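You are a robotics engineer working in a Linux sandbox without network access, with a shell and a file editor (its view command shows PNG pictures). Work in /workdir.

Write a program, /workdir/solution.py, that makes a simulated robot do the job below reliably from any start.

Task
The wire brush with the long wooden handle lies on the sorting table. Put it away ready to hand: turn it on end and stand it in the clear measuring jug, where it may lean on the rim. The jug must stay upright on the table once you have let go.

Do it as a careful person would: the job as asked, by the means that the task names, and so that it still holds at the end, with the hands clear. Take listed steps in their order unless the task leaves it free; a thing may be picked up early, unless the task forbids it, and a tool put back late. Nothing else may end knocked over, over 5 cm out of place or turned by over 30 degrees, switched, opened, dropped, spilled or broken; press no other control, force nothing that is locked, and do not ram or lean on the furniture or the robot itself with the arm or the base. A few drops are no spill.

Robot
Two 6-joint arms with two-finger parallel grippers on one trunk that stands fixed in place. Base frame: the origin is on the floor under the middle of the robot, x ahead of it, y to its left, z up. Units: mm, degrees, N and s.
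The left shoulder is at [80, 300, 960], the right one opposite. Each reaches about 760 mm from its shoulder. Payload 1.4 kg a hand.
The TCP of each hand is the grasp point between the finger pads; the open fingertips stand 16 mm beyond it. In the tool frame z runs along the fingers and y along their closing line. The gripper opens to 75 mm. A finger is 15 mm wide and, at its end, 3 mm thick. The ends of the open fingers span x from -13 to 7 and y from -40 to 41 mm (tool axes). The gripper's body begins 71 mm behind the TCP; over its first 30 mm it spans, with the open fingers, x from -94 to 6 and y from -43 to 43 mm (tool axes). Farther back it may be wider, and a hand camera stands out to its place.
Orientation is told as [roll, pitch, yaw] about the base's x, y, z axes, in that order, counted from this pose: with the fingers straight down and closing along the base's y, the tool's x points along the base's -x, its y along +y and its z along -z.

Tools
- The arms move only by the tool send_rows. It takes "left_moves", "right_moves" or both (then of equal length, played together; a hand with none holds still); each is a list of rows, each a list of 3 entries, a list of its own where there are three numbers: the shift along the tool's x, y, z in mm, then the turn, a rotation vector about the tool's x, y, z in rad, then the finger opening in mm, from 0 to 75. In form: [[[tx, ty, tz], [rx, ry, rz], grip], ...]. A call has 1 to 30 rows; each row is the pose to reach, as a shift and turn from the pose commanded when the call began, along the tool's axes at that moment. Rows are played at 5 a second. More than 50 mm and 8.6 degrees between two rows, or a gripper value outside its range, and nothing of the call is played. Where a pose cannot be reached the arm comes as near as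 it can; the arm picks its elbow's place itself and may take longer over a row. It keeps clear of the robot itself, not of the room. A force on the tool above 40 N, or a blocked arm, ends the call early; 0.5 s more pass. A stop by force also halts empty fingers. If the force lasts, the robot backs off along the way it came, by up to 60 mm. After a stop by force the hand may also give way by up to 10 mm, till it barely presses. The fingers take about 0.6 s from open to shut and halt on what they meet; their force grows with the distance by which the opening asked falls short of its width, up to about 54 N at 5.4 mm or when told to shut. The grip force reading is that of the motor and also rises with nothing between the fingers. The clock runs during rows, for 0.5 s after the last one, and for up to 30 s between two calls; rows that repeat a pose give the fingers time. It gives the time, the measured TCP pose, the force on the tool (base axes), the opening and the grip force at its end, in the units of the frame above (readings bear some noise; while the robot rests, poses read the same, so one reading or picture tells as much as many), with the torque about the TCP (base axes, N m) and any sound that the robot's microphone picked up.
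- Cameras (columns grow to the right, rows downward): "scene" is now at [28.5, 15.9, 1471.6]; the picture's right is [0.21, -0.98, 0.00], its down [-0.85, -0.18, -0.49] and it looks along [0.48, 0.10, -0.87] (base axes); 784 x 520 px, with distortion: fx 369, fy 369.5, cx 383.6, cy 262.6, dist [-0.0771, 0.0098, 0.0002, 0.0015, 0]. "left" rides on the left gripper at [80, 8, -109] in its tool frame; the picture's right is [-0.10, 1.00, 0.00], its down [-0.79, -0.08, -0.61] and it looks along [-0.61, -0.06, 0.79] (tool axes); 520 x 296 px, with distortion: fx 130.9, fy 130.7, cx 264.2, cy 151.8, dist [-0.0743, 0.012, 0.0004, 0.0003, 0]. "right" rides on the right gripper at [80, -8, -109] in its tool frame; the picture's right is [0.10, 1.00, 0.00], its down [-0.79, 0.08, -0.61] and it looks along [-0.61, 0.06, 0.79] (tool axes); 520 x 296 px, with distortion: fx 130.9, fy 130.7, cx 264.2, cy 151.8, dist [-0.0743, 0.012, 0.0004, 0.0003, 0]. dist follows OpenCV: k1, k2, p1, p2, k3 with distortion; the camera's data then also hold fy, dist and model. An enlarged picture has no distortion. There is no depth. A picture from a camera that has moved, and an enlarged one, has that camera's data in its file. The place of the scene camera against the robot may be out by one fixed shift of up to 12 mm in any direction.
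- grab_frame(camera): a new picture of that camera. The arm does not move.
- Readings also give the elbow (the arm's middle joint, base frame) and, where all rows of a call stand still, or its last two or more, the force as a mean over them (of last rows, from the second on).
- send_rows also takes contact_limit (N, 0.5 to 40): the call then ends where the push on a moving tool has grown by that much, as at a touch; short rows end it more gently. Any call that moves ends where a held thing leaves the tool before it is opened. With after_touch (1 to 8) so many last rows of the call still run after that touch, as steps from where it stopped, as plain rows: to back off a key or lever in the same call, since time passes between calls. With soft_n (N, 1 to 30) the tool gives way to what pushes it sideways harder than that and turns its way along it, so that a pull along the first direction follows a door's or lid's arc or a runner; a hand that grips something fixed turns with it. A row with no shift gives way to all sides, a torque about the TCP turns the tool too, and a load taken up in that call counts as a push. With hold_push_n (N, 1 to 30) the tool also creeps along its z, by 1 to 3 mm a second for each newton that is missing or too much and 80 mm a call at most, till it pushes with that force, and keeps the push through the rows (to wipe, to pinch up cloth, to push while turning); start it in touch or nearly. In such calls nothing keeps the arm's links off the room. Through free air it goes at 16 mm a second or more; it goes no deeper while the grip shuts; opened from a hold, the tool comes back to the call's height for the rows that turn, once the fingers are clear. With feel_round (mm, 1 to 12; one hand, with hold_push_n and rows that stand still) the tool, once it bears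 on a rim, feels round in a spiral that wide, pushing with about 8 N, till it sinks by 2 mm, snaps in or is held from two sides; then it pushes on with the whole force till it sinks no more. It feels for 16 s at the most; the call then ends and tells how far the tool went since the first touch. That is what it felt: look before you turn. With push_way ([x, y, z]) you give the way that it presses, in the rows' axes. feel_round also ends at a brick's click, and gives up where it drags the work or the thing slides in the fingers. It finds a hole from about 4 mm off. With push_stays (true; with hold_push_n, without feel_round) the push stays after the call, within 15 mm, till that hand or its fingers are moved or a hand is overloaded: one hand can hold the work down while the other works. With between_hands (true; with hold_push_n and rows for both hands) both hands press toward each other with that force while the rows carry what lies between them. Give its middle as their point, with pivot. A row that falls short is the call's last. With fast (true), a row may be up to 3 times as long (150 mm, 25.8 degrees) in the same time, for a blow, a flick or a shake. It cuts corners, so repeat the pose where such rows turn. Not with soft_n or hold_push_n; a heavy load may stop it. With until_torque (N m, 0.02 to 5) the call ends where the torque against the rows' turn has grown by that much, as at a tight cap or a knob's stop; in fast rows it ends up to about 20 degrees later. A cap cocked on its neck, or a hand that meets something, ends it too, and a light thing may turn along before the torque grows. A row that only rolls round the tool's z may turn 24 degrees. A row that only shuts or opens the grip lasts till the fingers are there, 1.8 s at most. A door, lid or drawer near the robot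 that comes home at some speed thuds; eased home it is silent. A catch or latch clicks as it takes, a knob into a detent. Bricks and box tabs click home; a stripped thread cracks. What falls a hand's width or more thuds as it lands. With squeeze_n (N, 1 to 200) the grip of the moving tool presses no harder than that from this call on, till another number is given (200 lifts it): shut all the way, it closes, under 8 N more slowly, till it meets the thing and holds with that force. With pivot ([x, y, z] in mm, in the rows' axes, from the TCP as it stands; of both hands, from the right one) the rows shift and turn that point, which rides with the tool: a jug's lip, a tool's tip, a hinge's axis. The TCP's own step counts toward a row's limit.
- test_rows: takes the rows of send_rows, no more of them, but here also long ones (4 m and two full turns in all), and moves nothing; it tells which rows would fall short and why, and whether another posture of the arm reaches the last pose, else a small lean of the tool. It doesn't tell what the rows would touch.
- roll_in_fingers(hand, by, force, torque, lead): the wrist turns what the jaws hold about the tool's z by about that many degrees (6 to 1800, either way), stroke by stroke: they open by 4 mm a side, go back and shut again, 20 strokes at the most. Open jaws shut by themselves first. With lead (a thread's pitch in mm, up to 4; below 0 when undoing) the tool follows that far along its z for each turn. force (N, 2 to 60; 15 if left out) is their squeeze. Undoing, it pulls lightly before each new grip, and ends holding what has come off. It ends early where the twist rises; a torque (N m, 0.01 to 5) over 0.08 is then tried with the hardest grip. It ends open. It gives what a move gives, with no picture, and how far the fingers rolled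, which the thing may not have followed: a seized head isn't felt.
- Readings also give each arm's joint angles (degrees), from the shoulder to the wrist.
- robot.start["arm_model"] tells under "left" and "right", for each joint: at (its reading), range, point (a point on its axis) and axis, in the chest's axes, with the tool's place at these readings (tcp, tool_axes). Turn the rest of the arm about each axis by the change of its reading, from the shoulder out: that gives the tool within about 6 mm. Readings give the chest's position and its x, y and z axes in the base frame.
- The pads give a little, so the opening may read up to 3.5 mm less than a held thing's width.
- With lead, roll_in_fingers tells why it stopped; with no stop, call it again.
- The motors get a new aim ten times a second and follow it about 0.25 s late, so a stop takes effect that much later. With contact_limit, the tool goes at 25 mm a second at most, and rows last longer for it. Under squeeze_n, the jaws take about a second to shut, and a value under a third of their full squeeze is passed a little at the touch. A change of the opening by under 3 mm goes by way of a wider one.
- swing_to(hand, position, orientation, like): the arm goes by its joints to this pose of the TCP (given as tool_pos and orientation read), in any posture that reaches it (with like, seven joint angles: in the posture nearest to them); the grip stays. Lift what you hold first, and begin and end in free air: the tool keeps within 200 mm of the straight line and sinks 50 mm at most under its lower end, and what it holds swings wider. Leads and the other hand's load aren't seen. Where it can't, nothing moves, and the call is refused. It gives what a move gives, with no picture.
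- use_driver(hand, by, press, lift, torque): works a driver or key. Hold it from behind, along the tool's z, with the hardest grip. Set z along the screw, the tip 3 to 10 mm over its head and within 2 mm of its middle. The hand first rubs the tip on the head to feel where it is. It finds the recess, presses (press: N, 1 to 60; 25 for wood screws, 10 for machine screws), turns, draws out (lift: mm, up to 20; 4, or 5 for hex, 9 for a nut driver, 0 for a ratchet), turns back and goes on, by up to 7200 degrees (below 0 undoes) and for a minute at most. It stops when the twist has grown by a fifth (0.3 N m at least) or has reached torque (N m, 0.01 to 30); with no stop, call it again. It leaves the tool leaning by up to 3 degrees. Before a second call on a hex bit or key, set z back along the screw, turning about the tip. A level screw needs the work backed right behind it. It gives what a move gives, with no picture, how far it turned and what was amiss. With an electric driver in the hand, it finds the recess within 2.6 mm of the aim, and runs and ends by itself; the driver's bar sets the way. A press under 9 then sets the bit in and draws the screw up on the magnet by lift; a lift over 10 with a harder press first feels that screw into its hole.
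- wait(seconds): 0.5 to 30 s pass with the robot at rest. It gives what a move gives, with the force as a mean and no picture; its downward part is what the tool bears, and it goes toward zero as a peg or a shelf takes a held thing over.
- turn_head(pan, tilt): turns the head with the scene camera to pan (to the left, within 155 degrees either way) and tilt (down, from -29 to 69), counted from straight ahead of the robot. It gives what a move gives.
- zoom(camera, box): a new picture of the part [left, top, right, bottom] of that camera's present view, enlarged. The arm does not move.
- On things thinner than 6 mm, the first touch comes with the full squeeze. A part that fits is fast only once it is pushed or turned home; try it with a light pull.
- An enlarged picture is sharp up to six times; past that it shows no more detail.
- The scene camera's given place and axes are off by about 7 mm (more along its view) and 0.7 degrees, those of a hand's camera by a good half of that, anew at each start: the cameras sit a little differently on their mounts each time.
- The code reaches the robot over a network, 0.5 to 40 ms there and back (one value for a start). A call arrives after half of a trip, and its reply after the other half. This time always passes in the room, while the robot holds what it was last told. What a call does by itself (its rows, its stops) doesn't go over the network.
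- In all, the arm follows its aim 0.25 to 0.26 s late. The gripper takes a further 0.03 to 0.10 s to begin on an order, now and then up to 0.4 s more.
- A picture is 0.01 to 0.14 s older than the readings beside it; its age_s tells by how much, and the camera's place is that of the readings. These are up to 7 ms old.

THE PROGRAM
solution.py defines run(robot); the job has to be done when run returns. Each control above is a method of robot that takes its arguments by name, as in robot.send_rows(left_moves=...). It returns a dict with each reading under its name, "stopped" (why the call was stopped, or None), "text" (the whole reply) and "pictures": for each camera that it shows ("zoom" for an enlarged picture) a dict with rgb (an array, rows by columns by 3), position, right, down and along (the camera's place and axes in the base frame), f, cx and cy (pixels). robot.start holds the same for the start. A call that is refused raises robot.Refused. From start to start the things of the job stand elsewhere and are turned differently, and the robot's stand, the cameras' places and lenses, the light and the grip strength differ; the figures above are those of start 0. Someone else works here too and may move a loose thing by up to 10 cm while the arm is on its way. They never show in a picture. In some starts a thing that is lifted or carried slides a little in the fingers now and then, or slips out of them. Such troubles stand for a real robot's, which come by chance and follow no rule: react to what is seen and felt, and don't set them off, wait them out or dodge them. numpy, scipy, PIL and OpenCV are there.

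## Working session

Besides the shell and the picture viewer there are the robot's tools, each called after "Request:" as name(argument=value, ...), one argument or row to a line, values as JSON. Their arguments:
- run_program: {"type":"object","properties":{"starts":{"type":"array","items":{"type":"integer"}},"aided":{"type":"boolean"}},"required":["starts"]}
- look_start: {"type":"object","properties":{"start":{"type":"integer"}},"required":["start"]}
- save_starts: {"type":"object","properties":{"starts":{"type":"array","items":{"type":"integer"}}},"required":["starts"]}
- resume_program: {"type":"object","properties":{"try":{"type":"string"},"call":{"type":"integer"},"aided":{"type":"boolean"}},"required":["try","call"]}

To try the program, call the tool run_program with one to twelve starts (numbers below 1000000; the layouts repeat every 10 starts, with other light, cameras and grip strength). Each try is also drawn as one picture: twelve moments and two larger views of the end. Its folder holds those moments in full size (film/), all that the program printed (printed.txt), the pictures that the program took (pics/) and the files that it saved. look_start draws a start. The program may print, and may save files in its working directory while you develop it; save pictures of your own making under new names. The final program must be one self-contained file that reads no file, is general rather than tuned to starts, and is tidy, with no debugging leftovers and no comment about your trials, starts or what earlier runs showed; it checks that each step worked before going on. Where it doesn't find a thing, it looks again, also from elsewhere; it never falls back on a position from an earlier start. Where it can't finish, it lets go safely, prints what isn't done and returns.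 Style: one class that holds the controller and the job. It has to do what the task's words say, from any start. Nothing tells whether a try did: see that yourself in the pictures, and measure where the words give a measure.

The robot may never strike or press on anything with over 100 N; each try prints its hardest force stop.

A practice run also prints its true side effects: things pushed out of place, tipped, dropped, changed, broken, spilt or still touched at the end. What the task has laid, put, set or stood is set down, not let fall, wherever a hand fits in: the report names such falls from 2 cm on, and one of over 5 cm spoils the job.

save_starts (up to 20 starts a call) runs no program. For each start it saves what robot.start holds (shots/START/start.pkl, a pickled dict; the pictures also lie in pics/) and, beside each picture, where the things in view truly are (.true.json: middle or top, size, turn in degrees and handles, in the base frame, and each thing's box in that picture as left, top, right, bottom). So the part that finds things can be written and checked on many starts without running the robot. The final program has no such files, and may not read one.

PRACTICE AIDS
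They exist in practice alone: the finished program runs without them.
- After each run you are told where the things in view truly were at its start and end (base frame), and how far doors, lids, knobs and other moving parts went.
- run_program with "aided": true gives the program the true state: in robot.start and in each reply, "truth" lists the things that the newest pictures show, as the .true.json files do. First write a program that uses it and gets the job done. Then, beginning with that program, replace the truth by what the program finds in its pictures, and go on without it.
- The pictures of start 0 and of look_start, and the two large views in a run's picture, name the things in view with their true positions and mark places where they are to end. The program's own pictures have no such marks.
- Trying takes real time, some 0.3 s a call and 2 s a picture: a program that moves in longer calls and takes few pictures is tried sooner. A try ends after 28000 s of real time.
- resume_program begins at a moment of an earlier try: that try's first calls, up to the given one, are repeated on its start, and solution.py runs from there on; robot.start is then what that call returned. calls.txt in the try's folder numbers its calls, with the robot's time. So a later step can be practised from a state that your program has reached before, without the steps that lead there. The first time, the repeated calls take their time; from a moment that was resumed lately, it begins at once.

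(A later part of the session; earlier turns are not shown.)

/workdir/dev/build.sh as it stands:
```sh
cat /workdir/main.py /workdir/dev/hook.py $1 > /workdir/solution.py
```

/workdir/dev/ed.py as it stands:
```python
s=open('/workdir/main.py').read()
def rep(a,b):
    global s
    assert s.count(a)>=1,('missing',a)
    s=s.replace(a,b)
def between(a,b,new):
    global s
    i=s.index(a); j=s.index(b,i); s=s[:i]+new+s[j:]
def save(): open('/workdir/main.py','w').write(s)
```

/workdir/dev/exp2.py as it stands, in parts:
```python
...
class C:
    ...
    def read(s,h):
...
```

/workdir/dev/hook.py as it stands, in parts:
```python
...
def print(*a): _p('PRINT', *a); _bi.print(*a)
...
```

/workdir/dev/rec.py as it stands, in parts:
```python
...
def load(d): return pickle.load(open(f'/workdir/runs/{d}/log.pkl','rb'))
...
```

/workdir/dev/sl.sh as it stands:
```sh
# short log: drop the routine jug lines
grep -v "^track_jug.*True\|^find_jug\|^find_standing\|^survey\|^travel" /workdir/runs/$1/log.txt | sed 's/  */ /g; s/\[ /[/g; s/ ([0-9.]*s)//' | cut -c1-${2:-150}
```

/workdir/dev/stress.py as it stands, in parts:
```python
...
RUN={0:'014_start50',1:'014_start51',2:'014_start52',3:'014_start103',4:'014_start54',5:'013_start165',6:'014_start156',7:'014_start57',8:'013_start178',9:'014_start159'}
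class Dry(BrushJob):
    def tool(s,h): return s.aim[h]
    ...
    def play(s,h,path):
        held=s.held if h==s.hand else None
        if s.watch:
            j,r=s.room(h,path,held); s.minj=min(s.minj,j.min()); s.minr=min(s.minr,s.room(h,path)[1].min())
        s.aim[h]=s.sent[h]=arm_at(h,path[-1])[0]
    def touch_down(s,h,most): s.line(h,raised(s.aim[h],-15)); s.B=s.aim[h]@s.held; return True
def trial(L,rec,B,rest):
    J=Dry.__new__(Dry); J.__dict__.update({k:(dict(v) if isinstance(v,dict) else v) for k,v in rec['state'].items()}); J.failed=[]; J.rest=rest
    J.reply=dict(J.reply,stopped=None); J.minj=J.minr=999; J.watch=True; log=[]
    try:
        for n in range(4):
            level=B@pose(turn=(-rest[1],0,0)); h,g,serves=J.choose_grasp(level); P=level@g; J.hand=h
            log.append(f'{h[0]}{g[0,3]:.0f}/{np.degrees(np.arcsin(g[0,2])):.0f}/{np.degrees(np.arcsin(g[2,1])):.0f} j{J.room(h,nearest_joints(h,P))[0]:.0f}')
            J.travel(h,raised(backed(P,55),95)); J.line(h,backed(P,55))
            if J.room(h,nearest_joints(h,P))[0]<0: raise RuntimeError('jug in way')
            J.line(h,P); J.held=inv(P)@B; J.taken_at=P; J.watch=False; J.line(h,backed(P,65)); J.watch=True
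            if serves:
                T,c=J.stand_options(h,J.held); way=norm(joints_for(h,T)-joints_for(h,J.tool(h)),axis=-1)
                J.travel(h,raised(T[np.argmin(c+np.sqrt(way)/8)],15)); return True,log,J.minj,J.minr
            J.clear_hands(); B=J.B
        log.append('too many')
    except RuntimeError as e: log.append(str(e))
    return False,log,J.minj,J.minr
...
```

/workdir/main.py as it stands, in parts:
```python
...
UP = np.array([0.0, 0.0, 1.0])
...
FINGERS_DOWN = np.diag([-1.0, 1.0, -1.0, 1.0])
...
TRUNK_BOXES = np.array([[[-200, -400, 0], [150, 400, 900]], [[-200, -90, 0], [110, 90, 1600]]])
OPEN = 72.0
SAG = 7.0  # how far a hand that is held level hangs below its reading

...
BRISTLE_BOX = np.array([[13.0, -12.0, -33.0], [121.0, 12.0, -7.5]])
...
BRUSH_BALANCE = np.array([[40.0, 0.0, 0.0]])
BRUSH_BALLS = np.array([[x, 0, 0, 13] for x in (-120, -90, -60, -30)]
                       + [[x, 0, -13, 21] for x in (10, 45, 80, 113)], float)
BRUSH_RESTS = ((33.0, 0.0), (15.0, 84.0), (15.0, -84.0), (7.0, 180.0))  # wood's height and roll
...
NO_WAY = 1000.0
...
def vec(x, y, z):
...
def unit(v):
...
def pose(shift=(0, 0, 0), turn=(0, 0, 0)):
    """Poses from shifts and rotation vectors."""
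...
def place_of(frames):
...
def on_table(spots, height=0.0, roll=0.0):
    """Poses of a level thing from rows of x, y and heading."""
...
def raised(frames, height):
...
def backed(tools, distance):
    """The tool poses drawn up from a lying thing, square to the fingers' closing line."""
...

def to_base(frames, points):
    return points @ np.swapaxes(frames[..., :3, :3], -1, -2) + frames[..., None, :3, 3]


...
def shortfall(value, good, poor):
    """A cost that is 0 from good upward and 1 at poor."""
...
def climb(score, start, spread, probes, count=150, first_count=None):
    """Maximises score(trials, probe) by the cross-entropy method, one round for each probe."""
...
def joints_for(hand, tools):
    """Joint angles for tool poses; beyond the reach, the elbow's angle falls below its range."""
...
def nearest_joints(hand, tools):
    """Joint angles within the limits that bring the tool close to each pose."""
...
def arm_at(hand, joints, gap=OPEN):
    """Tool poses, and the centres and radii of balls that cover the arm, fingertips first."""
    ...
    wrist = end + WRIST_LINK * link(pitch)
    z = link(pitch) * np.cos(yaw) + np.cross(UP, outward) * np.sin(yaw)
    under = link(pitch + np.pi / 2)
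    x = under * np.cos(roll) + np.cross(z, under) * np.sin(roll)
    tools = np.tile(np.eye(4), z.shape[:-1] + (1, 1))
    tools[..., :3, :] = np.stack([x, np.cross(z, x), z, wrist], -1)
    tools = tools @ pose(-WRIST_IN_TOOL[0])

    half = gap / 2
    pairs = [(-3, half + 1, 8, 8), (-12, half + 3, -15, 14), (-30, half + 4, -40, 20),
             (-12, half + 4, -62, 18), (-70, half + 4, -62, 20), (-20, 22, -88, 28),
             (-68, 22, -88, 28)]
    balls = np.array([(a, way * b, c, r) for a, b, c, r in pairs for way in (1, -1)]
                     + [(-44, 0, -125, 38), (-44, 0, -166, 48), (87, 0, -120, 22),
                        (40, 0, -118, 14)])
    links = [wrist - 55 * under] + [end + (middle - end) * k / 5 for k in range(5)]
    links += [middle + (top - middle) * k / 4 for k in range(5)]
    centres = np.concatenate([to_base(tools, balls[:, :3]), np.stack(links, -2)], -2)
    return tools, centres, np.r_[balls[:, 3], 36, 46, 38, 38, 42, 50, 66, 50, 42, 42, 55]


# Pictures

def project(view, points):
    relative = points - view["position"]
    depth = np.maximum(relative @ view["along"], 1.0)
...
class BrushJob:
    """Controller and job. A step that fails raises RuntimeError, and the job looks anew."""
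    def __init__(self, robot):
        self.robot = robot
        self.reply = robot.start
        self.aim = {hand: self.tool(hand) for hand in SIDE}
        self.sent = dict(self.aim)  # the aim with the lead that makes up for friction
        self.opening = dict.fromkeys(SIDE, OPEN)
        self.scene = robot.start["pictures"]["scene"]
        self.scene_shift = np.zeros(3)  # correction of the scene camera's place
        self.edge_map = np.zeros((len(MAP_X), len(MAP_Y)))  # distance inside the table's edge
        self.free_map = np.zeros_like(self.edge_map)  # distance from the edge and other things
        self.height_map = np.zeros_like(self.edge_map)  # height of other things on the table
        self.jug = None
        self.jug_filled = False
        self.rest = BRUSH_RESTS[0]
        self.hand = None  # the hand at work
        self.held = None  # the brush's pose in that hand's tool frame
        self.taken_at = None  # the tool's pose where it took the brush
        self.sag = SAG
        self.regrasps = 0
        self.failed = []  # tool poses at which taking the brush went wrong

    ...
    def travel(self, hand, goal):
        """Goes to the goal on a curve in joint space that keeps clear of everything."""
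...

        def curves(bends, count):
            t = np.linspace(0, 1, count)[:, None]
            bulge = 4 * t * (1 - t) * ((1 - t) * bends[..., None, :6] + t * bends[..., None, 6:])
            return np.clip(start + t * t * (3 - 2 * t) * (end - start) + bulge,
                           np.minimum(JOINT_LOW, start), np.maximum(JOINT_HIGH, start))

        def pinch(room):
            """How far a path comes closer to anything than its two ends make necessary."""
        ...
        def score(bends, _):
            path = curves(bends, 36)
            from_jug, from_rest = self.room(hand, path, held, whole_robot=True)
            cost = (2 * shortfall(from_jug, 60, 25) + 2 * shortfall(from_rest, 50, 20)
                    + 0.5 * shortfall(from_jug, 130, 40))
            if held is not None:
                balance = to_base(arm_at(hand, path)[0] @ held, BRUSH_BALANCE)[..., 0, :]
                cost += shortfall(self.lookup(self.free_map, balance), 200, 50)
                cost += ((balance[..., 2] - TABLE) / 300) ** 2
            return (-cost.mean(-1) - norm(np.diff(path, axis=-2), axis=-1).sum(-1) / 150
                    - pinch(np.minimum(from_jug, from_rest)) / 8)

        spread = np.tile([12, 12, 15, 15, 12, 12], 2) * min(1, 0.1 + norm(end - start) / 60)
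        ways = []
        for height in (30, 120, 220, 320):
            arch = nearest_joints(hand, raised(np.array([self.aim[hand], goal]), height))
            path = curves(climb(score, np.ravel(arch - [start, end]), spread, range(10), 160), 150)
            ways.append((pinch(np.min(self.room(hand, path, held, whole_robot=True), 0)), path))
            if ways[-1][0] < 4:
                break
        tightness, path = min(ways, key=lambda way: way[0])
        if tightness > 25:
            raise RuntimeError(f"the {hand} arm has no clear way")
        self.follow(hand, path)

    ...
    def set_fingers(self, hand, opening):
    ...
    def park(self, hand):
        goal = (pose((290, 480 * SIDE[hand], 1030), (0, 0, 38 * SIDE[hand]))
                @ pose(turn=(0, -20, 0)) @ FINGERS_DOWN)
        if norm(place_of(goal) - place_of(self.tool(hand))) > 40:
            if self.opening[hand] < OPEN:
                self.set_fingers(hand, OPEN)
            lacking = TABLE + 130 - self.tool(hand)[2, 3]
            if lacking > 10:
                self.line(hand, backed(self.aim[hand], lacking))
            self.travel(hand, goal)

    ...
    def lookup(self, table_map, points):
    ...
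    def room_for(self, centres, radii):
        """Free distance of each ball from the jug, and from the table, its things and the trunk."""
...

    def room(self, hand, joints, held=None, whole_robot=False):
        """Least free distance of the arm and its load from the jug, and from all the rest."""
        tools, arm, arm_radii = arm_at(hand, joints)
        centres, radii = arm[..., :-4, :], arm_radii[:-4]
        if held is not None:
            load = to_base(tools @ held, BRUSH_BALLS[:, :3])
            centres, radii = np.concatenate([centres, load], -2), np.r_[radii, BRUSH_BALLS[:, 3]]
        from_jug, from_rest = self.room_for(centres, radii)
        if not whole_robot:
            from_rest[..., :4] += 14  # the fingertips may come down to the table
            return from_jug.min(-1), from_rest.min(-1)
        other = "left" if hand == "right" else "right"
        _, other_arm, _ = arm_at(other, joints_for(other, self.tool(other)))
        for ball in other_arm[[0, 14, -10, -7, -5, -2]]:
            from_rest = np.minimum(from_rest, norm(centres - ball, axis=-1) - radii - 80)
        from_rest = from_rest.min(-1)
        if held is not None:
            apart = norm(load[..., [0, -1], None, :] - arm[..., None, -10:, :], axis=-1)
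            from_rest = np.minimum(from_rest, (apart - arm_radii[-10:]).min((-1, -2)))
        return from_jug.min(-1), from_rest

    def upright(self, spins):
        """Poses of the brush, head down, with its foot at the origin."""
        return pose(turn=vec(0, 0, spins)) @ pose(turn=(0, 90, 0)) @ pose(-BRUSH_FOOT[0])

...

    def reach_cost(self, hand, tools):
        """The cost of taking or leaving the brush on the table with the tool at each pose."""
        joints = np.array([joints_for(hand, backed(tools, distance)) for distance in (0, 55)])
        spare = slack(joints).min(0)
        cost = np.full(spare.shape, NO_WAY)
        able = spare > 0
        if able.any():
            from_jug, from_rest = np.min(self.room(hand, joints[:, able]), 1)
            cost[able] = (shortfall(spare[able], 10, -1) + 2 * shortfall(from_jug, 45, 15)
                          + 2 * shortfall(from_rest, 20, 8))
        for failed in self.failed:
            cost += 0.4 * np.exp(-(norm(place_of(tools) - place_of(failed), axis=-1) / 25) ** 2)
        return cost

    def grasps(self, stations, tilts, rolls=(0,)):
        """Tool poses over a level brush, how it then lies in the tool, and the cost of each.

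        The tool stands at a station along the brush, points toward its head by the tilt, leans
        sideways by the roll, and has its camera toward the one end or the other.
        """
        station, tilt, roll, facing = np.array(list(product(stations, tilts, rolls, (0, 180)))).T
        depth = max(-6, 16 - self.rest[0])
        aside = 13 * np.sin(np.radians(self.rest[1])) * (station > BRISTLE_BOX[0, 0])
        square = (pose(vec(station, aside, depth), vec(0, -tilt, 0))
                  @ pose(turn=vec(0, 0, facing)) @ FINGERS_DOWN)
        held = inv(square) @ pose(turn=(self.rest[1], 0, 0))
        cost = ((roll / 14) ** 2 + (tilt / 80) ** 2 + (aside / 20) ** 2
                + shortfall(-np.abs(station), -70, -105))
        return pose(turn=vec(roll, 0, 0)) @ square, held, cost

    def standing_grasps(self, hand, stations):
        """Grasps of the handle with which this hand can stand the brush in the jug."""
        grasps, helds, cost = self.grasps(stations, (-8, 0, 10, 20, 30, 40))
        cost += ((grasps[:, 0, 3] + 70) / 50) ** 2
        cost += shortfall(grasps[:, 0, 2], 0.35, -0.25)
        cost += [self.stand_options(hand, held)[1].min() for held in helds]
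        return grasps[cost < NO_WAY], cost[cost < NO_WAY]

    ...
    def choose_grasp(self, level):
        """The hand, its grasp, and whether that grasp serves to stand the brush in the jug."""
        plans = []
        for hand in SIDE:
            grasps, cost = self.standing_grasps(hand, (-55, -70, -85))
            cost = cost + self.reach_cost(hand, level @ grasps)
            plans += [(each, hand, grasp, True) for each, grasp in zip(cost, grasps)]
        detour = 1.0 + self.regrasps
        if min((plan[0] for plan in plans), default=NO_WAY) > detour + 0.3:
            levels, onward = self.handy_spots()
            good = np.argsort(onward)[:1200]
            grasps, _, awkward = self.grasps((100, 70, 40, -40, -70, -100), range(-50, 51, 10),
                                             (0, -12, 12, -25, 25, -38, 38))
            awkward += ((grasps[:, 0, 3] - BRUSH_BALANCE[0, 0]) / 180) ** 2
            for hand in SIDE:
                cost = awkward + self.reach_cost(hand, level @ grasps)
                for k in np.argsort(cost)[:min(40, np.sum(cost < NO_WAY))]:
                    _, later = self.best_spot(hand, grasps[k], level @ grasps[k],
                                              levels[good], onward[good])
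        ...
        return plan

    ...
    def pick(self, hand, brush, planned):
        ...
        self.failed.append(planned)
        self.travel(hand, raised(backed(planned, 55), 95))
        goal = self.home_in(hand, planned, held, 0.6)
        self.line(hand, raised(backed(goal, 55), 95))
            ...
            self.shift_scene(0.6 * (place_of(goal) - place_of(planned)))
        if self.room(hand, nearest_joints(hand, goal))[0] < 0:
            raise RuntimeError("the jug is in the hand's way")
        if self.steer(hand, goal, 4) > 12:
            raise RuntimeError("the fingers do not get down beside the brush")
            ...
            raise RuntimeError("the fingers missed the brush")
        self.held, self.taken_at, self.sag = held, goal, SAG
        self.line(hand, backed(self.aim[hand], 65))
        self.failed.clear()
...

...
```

```bash
cd /workdir/dev && cat > t.py <<'E'
from ed import *
between('''    def grasps(self, stations, tilts, rolls=(0,)):''','''    def standing_grasps''','''    def grasps(self, stations, tilts, rolls=(0,), skews=(0,)):
        """Tool poses over a level brush, and the cost of each.

        The tool stands at a station along the brush, points toward its head by the tilt, leans
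        sideways by the roll, is turned from square by the skew, and has its camera toward the one
        end or the other.
        """
        choices = product(stations, tilts, rolls, skews, (0, 180))
        station, tilt, roll, skew, facing = np.array(list(choices)).T
        depth = max(-6, 16 - self.rest[0])
        aside = 13 * np.sin(np.radians(self.rest[1])) * (station > BRISTLE_BOX[0, 0])
        tools = (pose(vec(station, 0, 0), vec(0, 0, skew)) @ pose(turn=vec(roll, 0, 0))
                 @ pose(vec(0, aside, depth), vec(0, -tilt, 0))
                 @ pose(turn=vec(0, 0, facing)) @ FINGERS_DOWN)
        cost = ((roll / 14) ** 2 + (tilt / 80) ** 2 + (skew / 22) ** 2 + (aside / 20) ** 2
                + shortfall(-np.abs(station), -70, -105))
        return tools, cost

''')
rep('''        grasps, helds, cost = self.grasps(stations, (-8, 0, 10, 20, 30, 40))
''','''        grasps, cost = self.grasps(stations, (-8, 0, 10, 20, 30, 40))
        helds = inv(grasps) @ pose(turn=(self.rest[1], 0, 0))
''')
rep('''            grasps, _, awkward = self.grasps((100, 70, 40, -40, -70, -100), range(-50, 51, 10),
                                             (0, -12, 12, -25, 25, -38, 38))''',
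'''            grasps, awkward = self.grasps((100, 70, 40, -40, -70, -95, -112), range(-50, 51, 10),
                                          (0, -12, 12, -25, 25, -38, 38), range(-36, 37, 12))''')
rep('''        self.held, self.taken_at, self.sag = held, goal, SAG
''','''        self.held, self.taken_at, self.sag = squared(goal, held), goal, SAG
''')
rep('''def to_base(frames, points):''','''def squared(tool, held):
    """A lying thing's pose in the tool once the closing fingers have turned it square to them."""
    closing = unit(tool[:3, 1] * [1, 1, 0])
    along = (tool @ held)[:3, 0]
    skew = np.degrees(np.arctan(along @ closing / (np.cross(closing, along) @ UP)))
    return pose(turn=skew * tool[2, :3]) @ held


def to_base(frames, points):''')
save()
E
python t.py; sed -i 's/J.held=inv(P)@B;/J.held=squared(P,inv(P)@B); assert abs(J.held[1,0])<.02;/; s|{np.degrees(np.arcsin(g\[2,1\])):.0f} j|{np.degrees(np.arcsin(g[2,1])):.0f}/s{np.degrees(np.arcsin(g[0,1])):.0f} j|' stress.py
python - <<'E'
s=open('/workdir/dev/stress.py').read()
s=s.replace("    def touch_down(","""    def travel(s,h,goal):
        try: BrushJob.travel(s,h,goal)
        except RuntimeError:
            q=np.array([joints_for(h,s.aim[h]),nearest_joints(h,goal)]); held=s.held if h==s.hand else None
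            print('   travel',h,place_of(s.aim[h]),place_of(goal),held is not None,np.array(s.room(h,q,held,True)).ravel(),q.ravel()); raise
    def touch_down(""")
open('/workdir/dev/stress.py','w').write(s)
E
time (OMP_NUM_THREADS=1 python -W ignore stress.py 07 16 > /tmp/s1.txt 2>&1 &  OMP_NUM_THREADS=1 python -W ignore stress.py 9 24 > /tmp/s2.txt 2>&1; wait); cat /tmp/s1.txt /tmp/s2.txt
```

```text
  0 [730 -80 -22] 0.0 gap 41 False ['r-40/38/0/s-36 j-3', 'jug in way'] -4 70
layout 0 15 / 16
  7 [536   3 152] 180.0 gap 27 True ['l100/-36/0/s-24 j20', 'l-70/10/-0/s-0 j81'] -30 14
  7 [512  -9 155] 84.0 gap 6 True ['l105/-36/0/s-24 j30', 'l-70/10/-0/s-0 j81'] -52 14
  7 [628 -38 150] 84.0 gap 22 False ['l103/-37/-12/s-12 j-9', 'jug in way'] 2 67
layout 7 15 / 16
  9 [703 -71 164] 180.0 gap 29 True ['l70/-46/-12/s-12 j5', 'l-70/10/-0/s-0 j48'] 5 4
   travel left [546.4  83.9 812. ] [391.9 142.4 817. ] True [ 49.8 105.3  64.   69. ] [ -24.4   58.3   56.    46.3    4.7  -13.   -27.8   31.2  102.    51.4   19.5 -103.6]
  9 [615  71 169] 0.0 gap 104 False ['l70/-20/0/s-0 j49', 'the left arm has no clear way'] 49 27
  9 [562 -27 132] 180.0 gap 12 True ['l100/-36/0/s-24 j22', 'l-70/10/-0/s-0 j48'] -38 14
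  9 [682 -57 153] -84.0 gap 50 True ['l97/-39/0/s-12 j2', 'l-70/10/-0/s-0 j48'] 2 14
  9 [618 -57 136] 0.0 gap 29 False ['l100/-40/-12/s-0 j-4', 'jug in way'] 6 75
  9 [696 -73 161] 84.0 gap 16 True ['l72/-44/-25/s-11 j1', 'l-70/10/-0/s-0 j68'] 1 9
  9 [581 -40 152] 180.0 gap 5 False ['r100/-20/0/s0 j-3', 'jug in way'] -7 55
layout 9 21 / 24
real	4m48.914s
user	7m44.936s
sys	0m55.716s
```

```bash
cd /workdir/dev && cat > t.py <<'E'
from ed import *
between('''def squared(tool, held):''','''def to_base(frames''','''def squared(tools, brush):
    """The lying brush's pose once the closing fingers have turned it square to them."""
    closing, pivot = tools[..., :3, 1] * [1, 1, 0], place_of(tools)
    skew = np.arctan(closing @ brush[:3, 0] / (np.cross(closing, brush[:3, 0]) @ UP))
    return pose(pivot, vec(0, 0, np.degrees(skew))) @ pose(-pivot) @ brush


''')
rep('''        self.held, self.taken_at, self.sag = squared(goal, held), goal, SAG
''','''        self.held, self.taken_at, self.sag = inv(planned) @ squared(planned, brush), goal, SAG
''')
rep('''OPEN = 72.0
''','''OPEN, NARROW = 72.0, 50.0
''')
rep('''    def room(self, hand, joints, held=None, whole_robot=False):''','''    def room(self, hand, joints, held=None, whole_robot=False, gap=OPEN):''')
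rep('''        tools, arm, arm_radii = arm_at(hand, joints)
''','''        tools, arm, arm_radii = arm_at(hand, joints, gap)
''')
rep('''            from_jug, from_rest = np.min(self.room(hand, joints[:, able]), 1)
            cost[able] = (shortfall(spare[able], 10, -1) + 2 * shortfall(from_jug, 45, 15)
                          + 2 * shortfall(from_rest, 20, 8))
''','''            from_jug, from_rest = np.min(self.room(hand, joints[:, able], gap=NARROW), 1)
            cost[able] = (shortfall(spare[able], 10, -1) + 2 * shortfall(from_rest, 20, 8)
                          + 2 * shortfall(from_jug, 50, 20) + 6 * shortfall(from_jug, 14, 2)
                          + NO_WAY * (from_jug < -5))
''')
rep('''    def standing_grasps(''','''    def swing_cost(self, tools, brush):
        """The cost of the lying brush's being turned toward other things by the closing fingers."""
        balls = to_base(np.concatenate([[brush], squared(tools, brush)]), BRUSH_BALLS[:, :3])
        from_jug = self.room_for(balls, BRUSH_BALLS[:, 3])[0]
        room = np.minimum(from_jug, self.lookup(self.free_map, balls) - BRUSH_BALLS[:, 3]).min(-1)
        return shortfall(room[1:] - min(room[0], 20), 0, -8)

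    def standing_grasps(''')
rep('''            awkward += ((grasps[:, 0, 3] - BRUSH_BALANCE[0, 0]) / 180) ** 2
''','''            awkward += ((grasps[:, 0, 3] - BRUSH_BALANCE[0, 0]) / 180) ** 2
            awkward += self.swing_cost(level @ grasps, level)
''')
rep('''        if self.room(hand, nearest_joints(hand, goal))[0] < 0:
            raise RuntimeError("the jug is in the hand's way")
''','''        from_jug = self.room(hand, nearest_joints(hand, goal), gap=NARROW)[0]
        if from_jug < -8:
            raise RuntimeError("the jug is in the hand's way")
''')
rep('''        self.travel(hand, raised(backed(planned, 55), 95))
''','''        self.opening[hand] = self.widest_opening(hand, planned)
        self.travel(hand, raised(backed(planned, 55), 95))
''')
rep('''        from_jug = self.room(hand, nearest_joints(hand, goal), gap=NARROW)[0]
        if from_jug < -8:
''','''        if self.room(hand, nearest_joints(hand, goal), gap=self.opening[hand])[0] < -8:
''')
rep('''    def upright(self, spins):''','''    def widest_opening(self, hand, tool):
        """How far the fingers may open at this pose and still keep clear of the jug."""
        from_jug = self.room(hand, nearest_joints(hand, tool))[0]
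        return float(np.clip(OPEN + 2 * (from_jug - 20), NARROW, OPEN))

    def upright(self, spins):''')
rep('''            if self.opening[hand] < OPEN:
                self.set_fingers(hand, OPEN)
''','''            if self.opening[hand] < NARROW:
                self.set_fingers(hand, self.widest_opening(hand, self.aim[hand]))
''')
save()
E
python t.py; sed -i 's/J.held=squared(P,inv(P)@B);/J.held=inv(P)@squared(P,B);/; s/J.room(h,nearest_joints(h,P))\[0\]<0/J.room(h,nearest_joints(h,P),gap=50)[0]<-8/; s/J.room(h,nearest_joints(h,P))\[0\]:/J.room(h,nearest_joints(h,P),gap=50)[0]:/; s/j,r=s.room(h,path,held)/j,r=s.room(h,path,held,gap=50)/' stress.py
cat > t.py <<'E'
from stress import *
L=load(RUN[9]); rec=[r for r in L['rec'] if r['name']=='choose_grasp'][0]
old=BrushJob.room
def room(s,h,q,held=None,whole_robot=False,gap=72):
    o=old(s,h,q,held,whole_robot,gap)
    if q.shape==(150,6) and held is not None: print('way z',place_of(arm_at(h,q[::15])[0])[:,2].astype(int),'\n  jug',o[0][::10].astype(int),'\n  rest',o[1][::10].astype(int),o[1].argmin(),o[1].min())
    return o
BrushJob.room=room
print(trial(L,rec,on_table([615,71,169],33,0),BRUSH_RESTS[0]))
E
python -W ignore t.py
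```

```text
way z [812 809 811 816 822 827 829 829 827 823] 
  jug [ 50  55  61  67  75  84  95 105 116 126 135 142 144 133 120] 
  rest [  63   57   54   54   51 -127   56   63   71   75   77   79   79   76   72] 49 -127.50713642415576
way z [812 829 835 833 827 819 812 806 803 806] 
  jug [ 50  67  79  88  96 104 111 116 120 123 120 117 117 121 118] 
  rest [  63   74   78   78 -107   64   57   53   51   53   53   52   54   56   60] 42 -109.38817750417775
way z [812 839 849 849 844 837 829 821 815 812] 
  jug [ 50  60  68  82  96 107 116 124 128 130 131 128 125 125 127] 
  rest [63 81 89 92 86 78 70 63 57 53 52 54 58 59 63] 99 52.127129157595505
way z [ 811  817  834  863  902  950 1002 1054 1099 1127] 
  jug [130 145 157 167 172 175 175 172 165 152 136 116  95  76  63] 
  rest [ 63  64  64  65  66  70  76  86 101 119 139 131 120 108  93] 2 63.982462553600044
(True, ['l70/-20/0/s-0 j56', 'l-70/20/-0/s-0 j241'], np.float64(55.91347146842962), np.float64(24.45639860373558))
```

```bash
cd /workdir/dev && cat > t.py <<'E'
from ed import *
rep('''        def curves(bends, count):''','''        def curves(bends, count=44):''')
rep('''            path = curves(bends, 36)''','''            path = curves(bends)''')
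rep('''            path = curves(climb(score, np.ravel(arch - [start, end]), spread, range(10), 160), 150)
            ways.append((pinch(np.min(self.room(hand, path, held, whole_robot=True), 0)), path))
''','''            bends = climb(score, np.ravel(arch - [start, end]), spread, range(10), 160)
            room = np.min(self.room(hand, curves(bends), held, whole_robot=True), 0)
            ways.append((pinch(room), curves(bends, 150)))
''')
save()
E
python t.py
time (OMP_NUM_THREADS=1 python -W ignore stress.py 07 16 > /tmp/s1.txt 2>&1 &  OMP_NUM_THREADS=1 python -W ignore stress.py 9 30 > /tmp/s2.txt 2>&1; wait); cat /tmp/s1.txt /tmp/s2.txt
```

```text
  0 [730 -80 -22] 0.0 gap 41 True ['r-41/33/12/s-35 j-2', 'l-70/20/-0/s-0 j96'] -2 15
layout 0 16 / 16
  7 [628 -38 150] 84.0 gap 22 True ['l38/-34/-25/s11 j8', 'l-70/10/-0/s-0 j81'] 8 7
layout 7 16 / 16
  9 [703 -71 164] 180.0 gap 29 True ['l99/-34/-25/s-11 j11', 'l-70/10/-0/s-0 j151'] 11 2
  9 [562 -27 132] 180.0 gap 12 True ['l100/-40/0/s-0 j11', 'l-70/10/-0/s-0 j48'] 6 14
  9 [618 -57 136] 0.0 gap 29 True ['l100/-40/-12/s-0 j5', 'l-70/10/-0/s-0 j100'] 5 21
  9 [696 -73 161] 84.0 gap 16 True ['l72/-44/-25/s-11 j6', 'l-70/10/-0/s-0 j70'] 6 9
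  9 [581 -40 152] 180.0 gap 5 True ['l-40/-50/-25/s-0 j3', 'l-70/10/-0/s-0 j100'] 3 3
  9 [594 -37 149] -84.0 gap 29 True ['r100/-20/0/s0 j8', 'l-70/10/-0/s-0 j271'] -2 13
layout 9 30 / 30
real	5m4.428s
user	9m9.442s
sys	0m48.380s
```

```bash
cd /workdir && cat > dev/force_skew.py <<'E'
_g = BrushJob.grasps
BrushJob.grasps = lambda s, st, t, rolls=(0,), skews=(0,): _g(s, st, t, rolls if len(rolls) == 1 else (-25, -12, 12, 25), skews if len(skews) == 1 else (-36, 36))
BrushJob.widest_opening = lambda s, h, t: NARROW
E
sh dev/build.sh dev/force_skew.py
```

```text
(no output)
```

Request:
run_program(
  starts=[60,66,67,69],
  aided=true,
)

```text
start 60: the program ran to its end; ended at 151 s after 88 calls; force stops 0; side effects: none; picture: runs/015_start60/film.png
truly, at the start (base frame, mm): wire brush middle [711.0, -139.0, 740.0], turned -5.0 degrees; measuring jug middle [493.0, -4.0, 792.0], turned 86.0 degrees; buckle middle [419.0, 491.0, 744.0], turned -90.0 degrees; buckle middle [490.0, 486.0, 745.0], turned 72.0 degrees; buckle middle [383.0, 525.0, 751.0], turned -37.0 degrees; buckle middle [447.0, 525.0, 754.0], turned -46.0 degrees; buckle middle [323.0, 531.0, 740.0], turned -49.0 degrees; buckle middle [529.0, 524.0, 745.0], turned 98.0 degrees; buckle middle [355.0, 566.0, 762.0], turned 111.0 degrees; buckle middle [570.0, 494.0, 739.0], turned 106.0 degrees; buckle middle [492.0, 553.0, 752.0], turned 17.0 degrees; buckle middle [419.0, 613.0, 775.0], turned 80.0 degrees; buckle middle [598.0, 528.0, 745.0], turned 173.0 degrees; buckle middle [548.0, 570.0, 746.0], turned 158.0 degrees; buckle middle [322.0, 604.0, 757.0], turned 17.0 degrees; buckle middle [472.0, 609.0, 769.0], turned -75.0 degrees
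truly, at the end (base frame, mm): wire brush middle [496.0, -9.0, 856.0], turned -84.0 degrees; measuring jug middle [493.0, -4.0, 792.0], turned 86.0 degrees; buckle middle [355.0, 566.0, 762.0], turned 111.0 degrees; buckle middle [323.0, 531.0, 740.0], turned -49.0 degrees; buckle middle [383.0, 525.0, 751.0], turned -37.0 degrees; buckle middle [322.0, 604.0, 757.0], turned 17.0 degrees; buckle middle [362.0, 620.0, 773.0], turned 43.0 degrees; buckle middle [419.0, 491.0, 744.0], turned -90.0 degrees; buckle middle [322.0, 649.0, 767.0], turned -32.0 degrees; buckle middle [419.0, 613.0, 775.0], turned 80.0 degrees; buckle middle [382.0, 661.0, 784.0], turned 6.0 degrees; buckle middle [332.0, 691.0, 791.0], turned -129.0 degrees; buckle middle [447.0, 525.0, 754.0], turned -46.0 degrees; buckle middle [249.0, 641.0, 746.0], turned -134.0 degrees; buckle middle [401.0, 624.0, 750.0], turned 126.0 degrees; buckle middle [286.0, 692.0, 772.0], turned 179.0 degrees
Setback: the fingers do not get down beside the brush.
Setback: the fingers do not get down beside the brush.
Setback: the fingers do not get down beside the brush.
Done: the brush stands in the upright jug.

start 66: the program ran to its end; ended at 117 s after 71 calls; force stops 0; side effects: none; picture: runs/015_start66/film.png
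truly, at the start (base frame, mm): wire brush middle [571.0, -167.0, 740.0], turned -162.0 degrees; measuring jug middle [564.0, 152.0, 792.0], turned 42.0 degrees
truly, at the end (base frame, mm): wire brush middle [552.0, 152.0, 856.0], turned -108.0 degrees; measuring jug middle [564.0, 152.0, 792.0], turned 42.0 degrees
Done: the brush stands in the upright jug.

start 67: the program ran to its end; ended at 162 s after 94 calls; force stops 0; side effects: none; picture: runs/015_start67/film.png
truly, at the start (base frame, mm): wire brush middle [604.0, 14.0, 740.0], turned 150.0 degrees; measuring jug middle [503.0, -71.0, 792.0], turned 133.0 degrees; buckle middle [419.0, 562.0, 744.0], turned -90.0 degrees; buckle middle [490.0, 556.0, 745.0], turned 72.0 degrees; buckle middle [383.0, 596.0, 751.0], turned -37.0 degrees; buckle middle [447.0, 595.0, 754.0], turned -46.0 degrees; buckle middle [323.0, 601.0, 740.0], turned -49.0 degrees; buckle middle [570.0, 564.0, 739.0], turned 106.0 degrees; buckle middle [529.0, 595.0, 745.0], turned 98.0 degrees; buckle middle [492.0, 624.0, 752.0], turned 17.0 degrees; buckle middle [355.0, 637.0, 762.0], turned 111.0 degrees; buckle middle [598.0, 598.0, 745.0], turned 173.0 degrees; buckle middle [548.0, 640.0, 746.0], turned 158.0 degrees; buckle middle [419.0, 684.0, 775.0], turned 80.0 degrees; buckle middle [322.0, 675.0, 757.0], turned 17.0 degrees; buckle middle [472.0, 679.0, 769.0], turned -75.0 degrees
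truly, at the end (base frame, mm): wire brush middle [515.0, -90.0, 856.0], turned 99.0 degrees; measuring jug middle [503.0, -71.0, 792.0], turned 133.0 degrees; buckle middle [384.0, 593.0, 748.0], turned -38.0 degrees; buckle middle [323.0, 601.0, 738.0], turned -50.0 degrees; buckle middle [351.0, 640.0, 756.0], turned 108.0 degrees; buckle middle [424.0, 562.0, 737.0], turned -86.0 degrees; buckle middle [446.0, 596.0, 752.0], turned -47.0 degrees; buckle middle [322.0, 676.0, 754.0], turned 23.0 degrees; buckle middle [360.0, 690.0, 762.0], turned 55.0 degrees; buckle middle [420.0, 679.0, 769.0], turned 81.0 degrees; buckle middle [490.0, 559.0, 740.0], turned 64.0 degrees; buckle middle [323.0, 719.0, 763.0], turned -28.0 degrees; buckle middle [382.0, 732.0, 775.0], turned 11.0 degrees; buckle middle [491.0, 621.0, 747.0], turned 26.0 degrees; buckle middle [249.0, 711.0, 742.0], turned -135.0 degrees; buckle middle [474.0, 682.0, 764.0], turned -81.0 degrees
Setback: the fingers do not get down beside the brush.
Setback: the fingers do not get down beside the brush.
Done: the brush stands in the upright jug.

start 69: the program ran to its end; ended at 233 s after 149 calls; force stops 0; side effects: none; picture: runs/015_start69/film.png
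truly, at the start (base frame, mm): wire brush middle [646.0, -1.0, 740.0], turned 150.0 degrees; measuring jug middle [511.0, -87.0, 792.0], turned -71.0 degrees; buckle middle [384.0, 527.0, 744.0], turned -90.0 degrees; buckle middle [455.0, 521.0, 745.0], turned 72.0 degrees; buckle middle [411.0, 560.0, 754.0], turned -46.0 degrees; buckle middle [348.0, 560.0, 751.0], turned -37.0 degrees; buckle middle [534.0, 529.0, 739.0], turned 106.0 degrees; buckle middle [494.0, 559.0, 745.0], turned 98.0 degrees; buckle middle [456.0, 588.0, 752.0], turned 17.0 degrees; buckle middle [287.0, 566.0, 740.0], turned -49.0 degrees; buckle middle [320.0, 601.0, 762.0], turned 111.0 degrees; buckle middle [562.0, 563.0, 745.0], turned 173.0 degrees; buckle middle [512.0, 605.0, 746.0], turned 158.0 degrees; buckle middle [437.0, 644.0, 769.0], turned -75.0 degrees; buckle middle [383.0, 648.0, 775.0], turned 80.0 degrees; buckle middle [317.0, 626.0, 736.0], turned 53.0 degrees
truly, at the end (base frame, mm): wire brush middle [650.0, -65.0, 740.0], turned 147.0 degrees; measuring jug middle [511.0, -87.0, 792.0], turned -71.0 degrees; buckle middle [320.0, 601.0, 762.0], turned 111.0 degrees; buckle middle [348.0, 560.0, 751.0], turned -37.0 degrees; buckle middle [287.0, 566.0, 740.0], turned -49.0 degrees; buckle middle [384.0, 527.0, 744.0], turned -90.0 degrees; buckle middle [411.0, 560.0, 754.0], turned -46.0 degrees; buckle middle [327.0, 655.0, 773.0], turned 43.0 degrees; buckle middle [286.0, 640.0, 757.0], turned 17.0 degrees; buckle middle [383.0, 648.0, 775.0], turned 80.0 degrees; buckle middle [386.0, 618.0, 746.0], turned 57.0 degrees; buckle middle [347.0, 696.0, 784.0], turned 6.0 degrees; buckle middle [455.0, 521.0, 745.0], turned 72.0 degrees; buckle middle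 [287.0, 684.0, 767.0], turned -32.0 degrees; buckle middle [365.0, 659.0, 750.0], turned 126.0 degrees; buckle middle [456.0, 588.0, 752.0], turned 17.0 degrees
Setback: the brush is no longer where it was.
Setback: the fingers do not get down beside the brush.
Setback: the brush is out of reach.
Setback: the brush is no longer where it was.
Setback: the brush is out of reach.
Setback: the brush is out of reach.
Setback: the brush is out of reach.
Setback: the brush is no longer where it was.
Setback: the brush is out of reach.
Setback: the brush is no longer where it was.
Setback: the brush is no longer where it was.
Setback: the brush is no longer where it was.
Setback: the brush is out of reach.
Setback: the brush is out of reach.
Not done: the brush was not seen standing in the jug.
```

```bash
cd /workdir && for s in 60 66 67 69; do echo == $s; sh dev/sl.sh 015_start$s 150 | sed '/^stand_in_jug/,$d' | grep "BRUSH\|choose\|PRINT\|in_fing" | sed 's/ err c.*//'; done
```

```text
== 60
choose_grasp #6 right at [-70.7 1. -5.9] z [4.3 5.1 -7.5] x [-7. -3.4 -6.3] serves False q [11.8 69.6 55.7 18.4 21.7 -8.5] room [73.6 21.3]
 #14 t25.6 r n6 [661 -109 774] F[3 -1 5] g50.0 BRUSH [730 -130 739] y-9 t12 z693 
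PRINT Setback: the fingers do not get down beside the brush.
 #15 t27.6 r n7 [648 -126 813] F[-1 0 -2] g50.0 BRUSH [736 -131 740] y-12 t0 z720 
choose_grasp #20 right at [-39.3 -1. -5.9] z [7. 3.4 -6.3] x [-4.3 -5.1 -7.5] serves False q [17.9 73.5 54.6 1. -2.6 -13.4] room [50.9 15.4]
 #28 t51.8 r n6 [709 -103 772] F[-1 0 5] g50.0 BRUSH [744 -131 739] y-12 t12 z693 
PRINT Setback: the fingers do not get down beside the brush.
 #29 t53.7 r n7 [686 -94 811] F[-1 0 -1] g50.0 BRUSH [732 -135 740] y-5 t0 z720 
choose_grasp #34 right at [-69.3 -1. -5.9] z [6.1 2.5 -7.5] x [-5.4 -5.6 -6.3] serves False q [17.9 69.6 56.8 12.1 -0. -18.3] room [51.5 21.3]
 #42 t78.4 r n6 [674 -108 764] F[-9 -2 4] g50.0 BRUSH [749 -136 739] y-5 t12 z693 
PRINT Setback: the fingers do not get down beside the brush.
 #43 t80.6 r n8 [653 -98 819] F[2 0 -2] g50.0 BRUSH [738 -136 740] y-2 t0 z720 
choose_grasp #48 right at [-70. 0. -6.] z [6.4 0. -7.7] x [-7.7 0. -6.4] serves True q [18.4 74.3 45.8 21.7 -12.7 15.5] room [23.7 28.8]
 #57 t106.1 r n4 [681 -121 746] F[8 3 0] g19.0 BRUSH [743 -125 740] y-2 t1 z717 
 #58 t108.0 r n7 [663 -124 789] F[13 4 -4] g19.0 BRUSH [724 -130 776] y-2 t4 z749 
 #59 grab_frame BRUSH [724 -130 777] y-2 t4 z749
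brush_in_fingers #59 [-64.6 -4.8 -16.7] turn [-0.3 -2.2 -0. ] was [-70. -0. -6.]
== 66
choose_grasp #6 right at [70.7 1. -5.9] z [-0.2 2.7 -9.6] x [8.2 -5.5 -1.7] serves False q [16.8 63.4 61.2 54. -15.5 33.8] room [198.3 18.2]
 #14 t24.4 r n6 [506 -188 754] F[6 2 4] g49.9 BRUSH [574 -175 740] y-167 t0 z720 
 #17 t28.2 r n4 [506 -192 753] F[5 2 4] g30.0 BRUSH [571 -216 740] y160 t0 z720 
 #18 t30.1 r n7 [493 -186 789] F[0 0 -3] g30.0 BRUSH [556 -215 770] y159 t5 z740 
brush_in_fingers #19 [64. -0.4 -4. ] turn [2. -5.2 -1. ] was [70.7 1. -5.9]
 #20 t37.7 r n24 [542 -424 809] F[0 1 -2] g30.0 BRUSH [544 -355 803] y-92 t5 z771 
 #21 t39.5 r n6 [556 -424 760] F[-7 1 0] g30.0 BRUSH [558 -359 755] y-92 t5 z723 
 #22 t40.6 r n3 [560 -426 757] F[0 0 1] g30.0 BRUSH [563 -360 751] y-92 t6 z720 
 #23 t41.8 r n3 [564 -427 756] F[1 0 4] g30.0 BRUSH [567 -362 749] y-92 t6 z720 
 #24 t42.9 r n3 [561 -426 756] F[1 -1 0] g30.0 BRUSH [564 -361 749] y-92 t5 z720 
 #25 t44.5 r n4 [560 -425 756] F[-4 0 0] g72.5 BRUSH [561 -360 740] y-88 t0 z720 
choose_grasp #31 right at [-55. 0. -6.] z [1.7 0. -9.8] x [9.8 -0. 1.7] serves True q [8.3 70.2 50.3 60.9 -9.9 -82. ] room [266.9 24.6]
 #40 t69.9 r n4 [559 -298 744] F[-7 -1 1] g19.5 BRUSH [559 -360 740] y-89 t0 z720 
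 #41 t71.9 r n7 [555 -298 799] F[-2 -1 -3] g19.5 BRUSH [555 -359 794] y-88 t1 z773 
brush_in_fingers #42 [-49.8 -0.4 -3. ] turn [1.1 -5.5 0.1] was [-55. 0. -6.]
== 67
choose_grasp #6 left at [69.3 1. -5.9] z [-3.9 -0.4 -9.2] x [7.2 6.1 -3.3] serves False q [-25.6 65.8 57.8 33.2 0.7 -33.5] room [26.3 19.1]
 #14 t26.3 l n6 [564 26 769] F[-8 4 6] g49.9 BRUSH [615 6 740] y151 t0 z720 
PRINT Setback: the fingers do not get down beside the brush.
 #15 t28.5 l n8 [547 48 816] F[5 -3 -3] g49.9 BRUSH [608 9 740] y151 t0 z720 
choose_grasp #20 left at [99.3 1. -5.9] z [-2.6 0.6 -9.6] x [7.8 6.1 -1.7] serves False q [-24. 69. 50.4 45.8 -5. -32.4] room [32.6 18.2]
 #28 t52.5 l n6 [535 32 765] F[2 0 7] g50.2 BRUSH [618 1 743] y152 t19 z719 
PRINT Setback: the fingers do not get down beside the brush.
 #29 t54.6 l n8 [521 56 821] F[3 -1 -1] g49.9 BRUSH [610 15 740] y157 t0 z720 
choose_grasp #34 left at [70.7 1. -5.9] z [-4.3 5.1 -7.5] x [7. -3.4 -6.3] serves False q [-21.1 64. 66. 21. -31.1 24.7] room [23.4 21.3]
 #42 t79.0 l n6 [552 18 754] F[-1 1 3] g50.2 BRUSH [607 3 740] y154 t0 z720 
 #43 t80.2 l n3 [552 17 752] F[7 -2 1] g50.2 BRUSH [606 0 740] y152 t0 z720 
 #44 t81.3 l n3 [550 19 749] F[5 -2 1] g49.9 BRUSH [603 -1 740] y149 t0 z720 
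 #45 t82.9 l n4 [547 20 748] F[5 -2 1] g29.5 BRUSH [584 -31 741] y119 t7 z719 
 #46 t84.9 l n7 [541 34 786] F[-5 1 -2] g29.5 BRUSH [576 -19 773] y119 t10 z740 
brush_in_fingers #47 [71.1 -0.6 -2.6] turn [3. -10.3 -1.9] was [70.7 1. -5.9]
 #48 t91.0 l n17 [382 308 815] F[0 0 -1] g29.5 BRUSH [422 244 827] y122 t10 z786 
 #49 t92.7 l n6 [372 304 761] F[0 0 0] g29.5 BRUSH [414 242 774] y122 t10 z732 
 #50 t93.9 l n3 [372 304 751] F[-1 0 1] g29.5 BRUSH [414 242 764] y122 t10 z723 
 #51 t95.0 l n3 [372 303 746] F[-1 0 5] g29.5 BRUSH [414 241 759] y122 t10 z719 
 #52 t96.2 l n3 [375 302 737] F[-2 0 5] g29.3 BRUSH [414 238 742] y120 t8 z720 
 #53 t98.0 l n4 [366 296 741] F[-4 0 6] g71.5 BRUSH [414 238 740] y120 t0 z720 
choose_grasp #59 left at [-70. 0. -6.] z [1.7 0. -9.8] x [9.8 -0. 1.7] serves True q [-23.7 62.1 66.9 59.2 5.8 35.3] room [70.3 24.6]
 #68 t122.2 l n4 [448 163 747] F[-1 0 1] g20.7 BRUSH [413 238 740] y120 t0 z720 
 #69 t124.2 l n7 [447 162 802] F[0 0 -3] g20.7 BRUSH [412 236 794] y120 t1 z773 
brush_in_fingers #70 [-72.6 -4.8 -1.2] turn [2.3 0.5 -0. ] was [-70. 0. -6.]
== 69
choose_grasp #6 left at [99.3 1. -5.9] z [-3.9 -0.4 -9.2] x [7.2 6.1 -3.3] serves False q [-24.9 71.9 45.4 39.5 0.1 -32.1] room [27.5 19.1]
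 #11 t23.8 l n8 [576 43 800] F[9 -4 0] g49.9 BRUSH [649 -60 740] y147 t0 z720 
PRINT Setback: the brush is no longer where it was.
choose_grasp #19 left at [98.5 2.1 -5.4] z [-5.1 1.2 -8.5] x [6.8 6.7 -3.1] serves False q [-26.6 76.3 40.2 33.5 -10.4 -36.4] room [-1.8 12. ]
 #30 t52.3 l n6 [582 -15 765] F[-8 4 3] g49.9 BRUSH [657 -68 740] y148 t0 z720 
PRINT Setback: the fingers do not get down beside the brush.
 #31 t54.5 l n8 [570 23 821] F[5 -1 -2] g49.9 BRUSH [650 -65 740] y147 t0 z720 
PRINT Setback: the brush is out of reach.
choose_grasp #40 right at [-68.5 -2.1 -5.4] z [-4.6 -6.7 -5.8] x [7.1 1.2 -6.9] serves False q [12. 81.1 41.8 3.2 8.5 25.2] room [-4.8 15.1]
PRINT Setback: the brush is no longer where it was.
PRINT Setback: the brush is out of reach.
PRINT Setback: the brush is out of reach.
PRINT Setback: the brush is out of reach.
choose_grasp #69 right at [-68.5 -2.1 -5.4] z [-4.6 -6.7 -5.8] x [7.1 1.2 -6.9] serves False q [12. 81. 41.8 3.2 8.5 25.2] room [-4.8 15.1]
PRINT Setback: the brush is no longer where it was.
PRINT Setback: the brush is out of reach.
choose_grasp #90 right at [-68.5 -2.1 -5.4] z [-4.6 -6.7 -5.8] x [7.1 1.2 -6.9] serves False q [11.9 81.6 40.7 3.9 8.9 24.9] room [-3.7 15.1]
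PRINT Setback: the brush is no longer where it was.
choose_grasp #109 right at [-68.5 -2.1 -5.4] z [-4.6 -6.7 -5.8] x [7.1 1.2 -6.9] serves False q [12. 81.3 41.3 3.5 8.6 25.1] room [-4.3 15.1]
PRINT Setback: the brush is no longer where it was.
choose_grasp #127 right at [-68.5 -2.1 -5.4] z [-4.6 -6.7 -5.8] x [7.1 1.2 -6.9] serves False q [11.9 81.4 41.1 3.7 8.9 24.9] room [-4.4 15.1]
PRINT Setback: the brush is no longer where it was.
PRINT Setback: the brush is out of reach.
PRINT Setback: the brush is out of reach.
PRINT Not done: the brush was not seen standing in the jug.
```

```bash
cd /workdir/dev && cat > t.py <<'E'
from ed import *
between('''    half = gap / 2
''','''    links = [wrist''','''    balls = HAND_BALLS[:, :3] + vec(0, FINGER_SIDES * np.asarray(gap)[..., None] / 2, 0)
''')
rep('''to_base(tools, balls[:, :3]), np.stack''','''to_base(tools, balls), np.stack''')
rep('''np.r_[balls[:, 3], 36''','''np.r_[HAND_BALLS[:, 3], 36''')
rep('''OPEN, NARROW = 72.0, 50.0
''','''HAND_BALLS = np.array([(x, side * y, z, radius) for x, y, z, radius in (
    (-3, 1, 8, 8), (-12, 3, -15, 14), (-30, 4, -40, 20), (-12, 4, -62, 18), (-70, 4, -62, 20),
    (-20, 22, -88, 28), (-68, 22, -88, 28)) for side in (1, -1)]
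    + [(-44, 0, -125, 38), (-44, 0, -166, 48), (87, 0, -120, 22), (40, 0, -118, 14)], float)
FINGER_SIDES = np.array([1, -1] * 5 + [0] * 8)  # which way each ball moves as the hand opens
OPEN, NARROW = 72.0, 50.0
''')
rep('''    def reach_cost(self, hand, tools):''','''    def reach_cost(self, hand, tools, gaps=OPEN):''')
rep('''            from_jug, from_rest = np.min(self.room(hand, joints[:, able], gap=NARROW), 1)
''','''            gaps = np.broadcast_to(gaps, able.shape)[able]
            from_jug, from_rest = np.min(self.room(hand, joints[:, able], gap=gaps), 1)
''')
rep('''            cost = cost + self.reach_cost(hand, level @ grasps)''','''            cost = cost + self.reach_cost(hand, level @ grasps, least_opening(grasps))''')
rep('''                cost = awkward + self.reach_cost(hand, level @ grasps)''','''                cost = awkward + self.reach_cost(hand, level @ grasps, least_opening(grasps))''')
rep('''

# Pictures
''','''

def least_opening(grasps):
    """The opening that the fingers need to pass the brush, which grows with their skew."""
    return np.minimum(NARROW + 40 * np.abs(grasps[..., 0, 1]), OPEN)


# Pictures
''')
rep('''    def widest_opening(self, hand, tool):''','''    def widest_opening(self, hand, tool, least=NARROW):''')
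rep('''(from_jug - 20), NARROW, OPEN))''','''(from_jug - 20), least, OPEN))''')
rep('''self.widest_opening(hand, planned)''','''self.widest_opening(hand, planned, least_opening(inv(held)))''')
rep('''        self.scene = robot.start["pictures"]["scene"]
''','''        self.scene = None  # the newest whole scene picture
''')
rep('''range(-36, 37, 12)''','''range(-30, 31, 10)''')
save()
E
python t.py; cd ..; sh dev/build.sh; sed -n 10,16p runs/015_start69/calls.txt | cut -c1-100
```

```text
10 20.9 s zoom
11 23.8 s send_rows
12 23.8 s grab_frame
13 25.8 s send_rows
14 33.0 s send_rows
15 33.0 s grab_frame
16 33.5 s zoom
```

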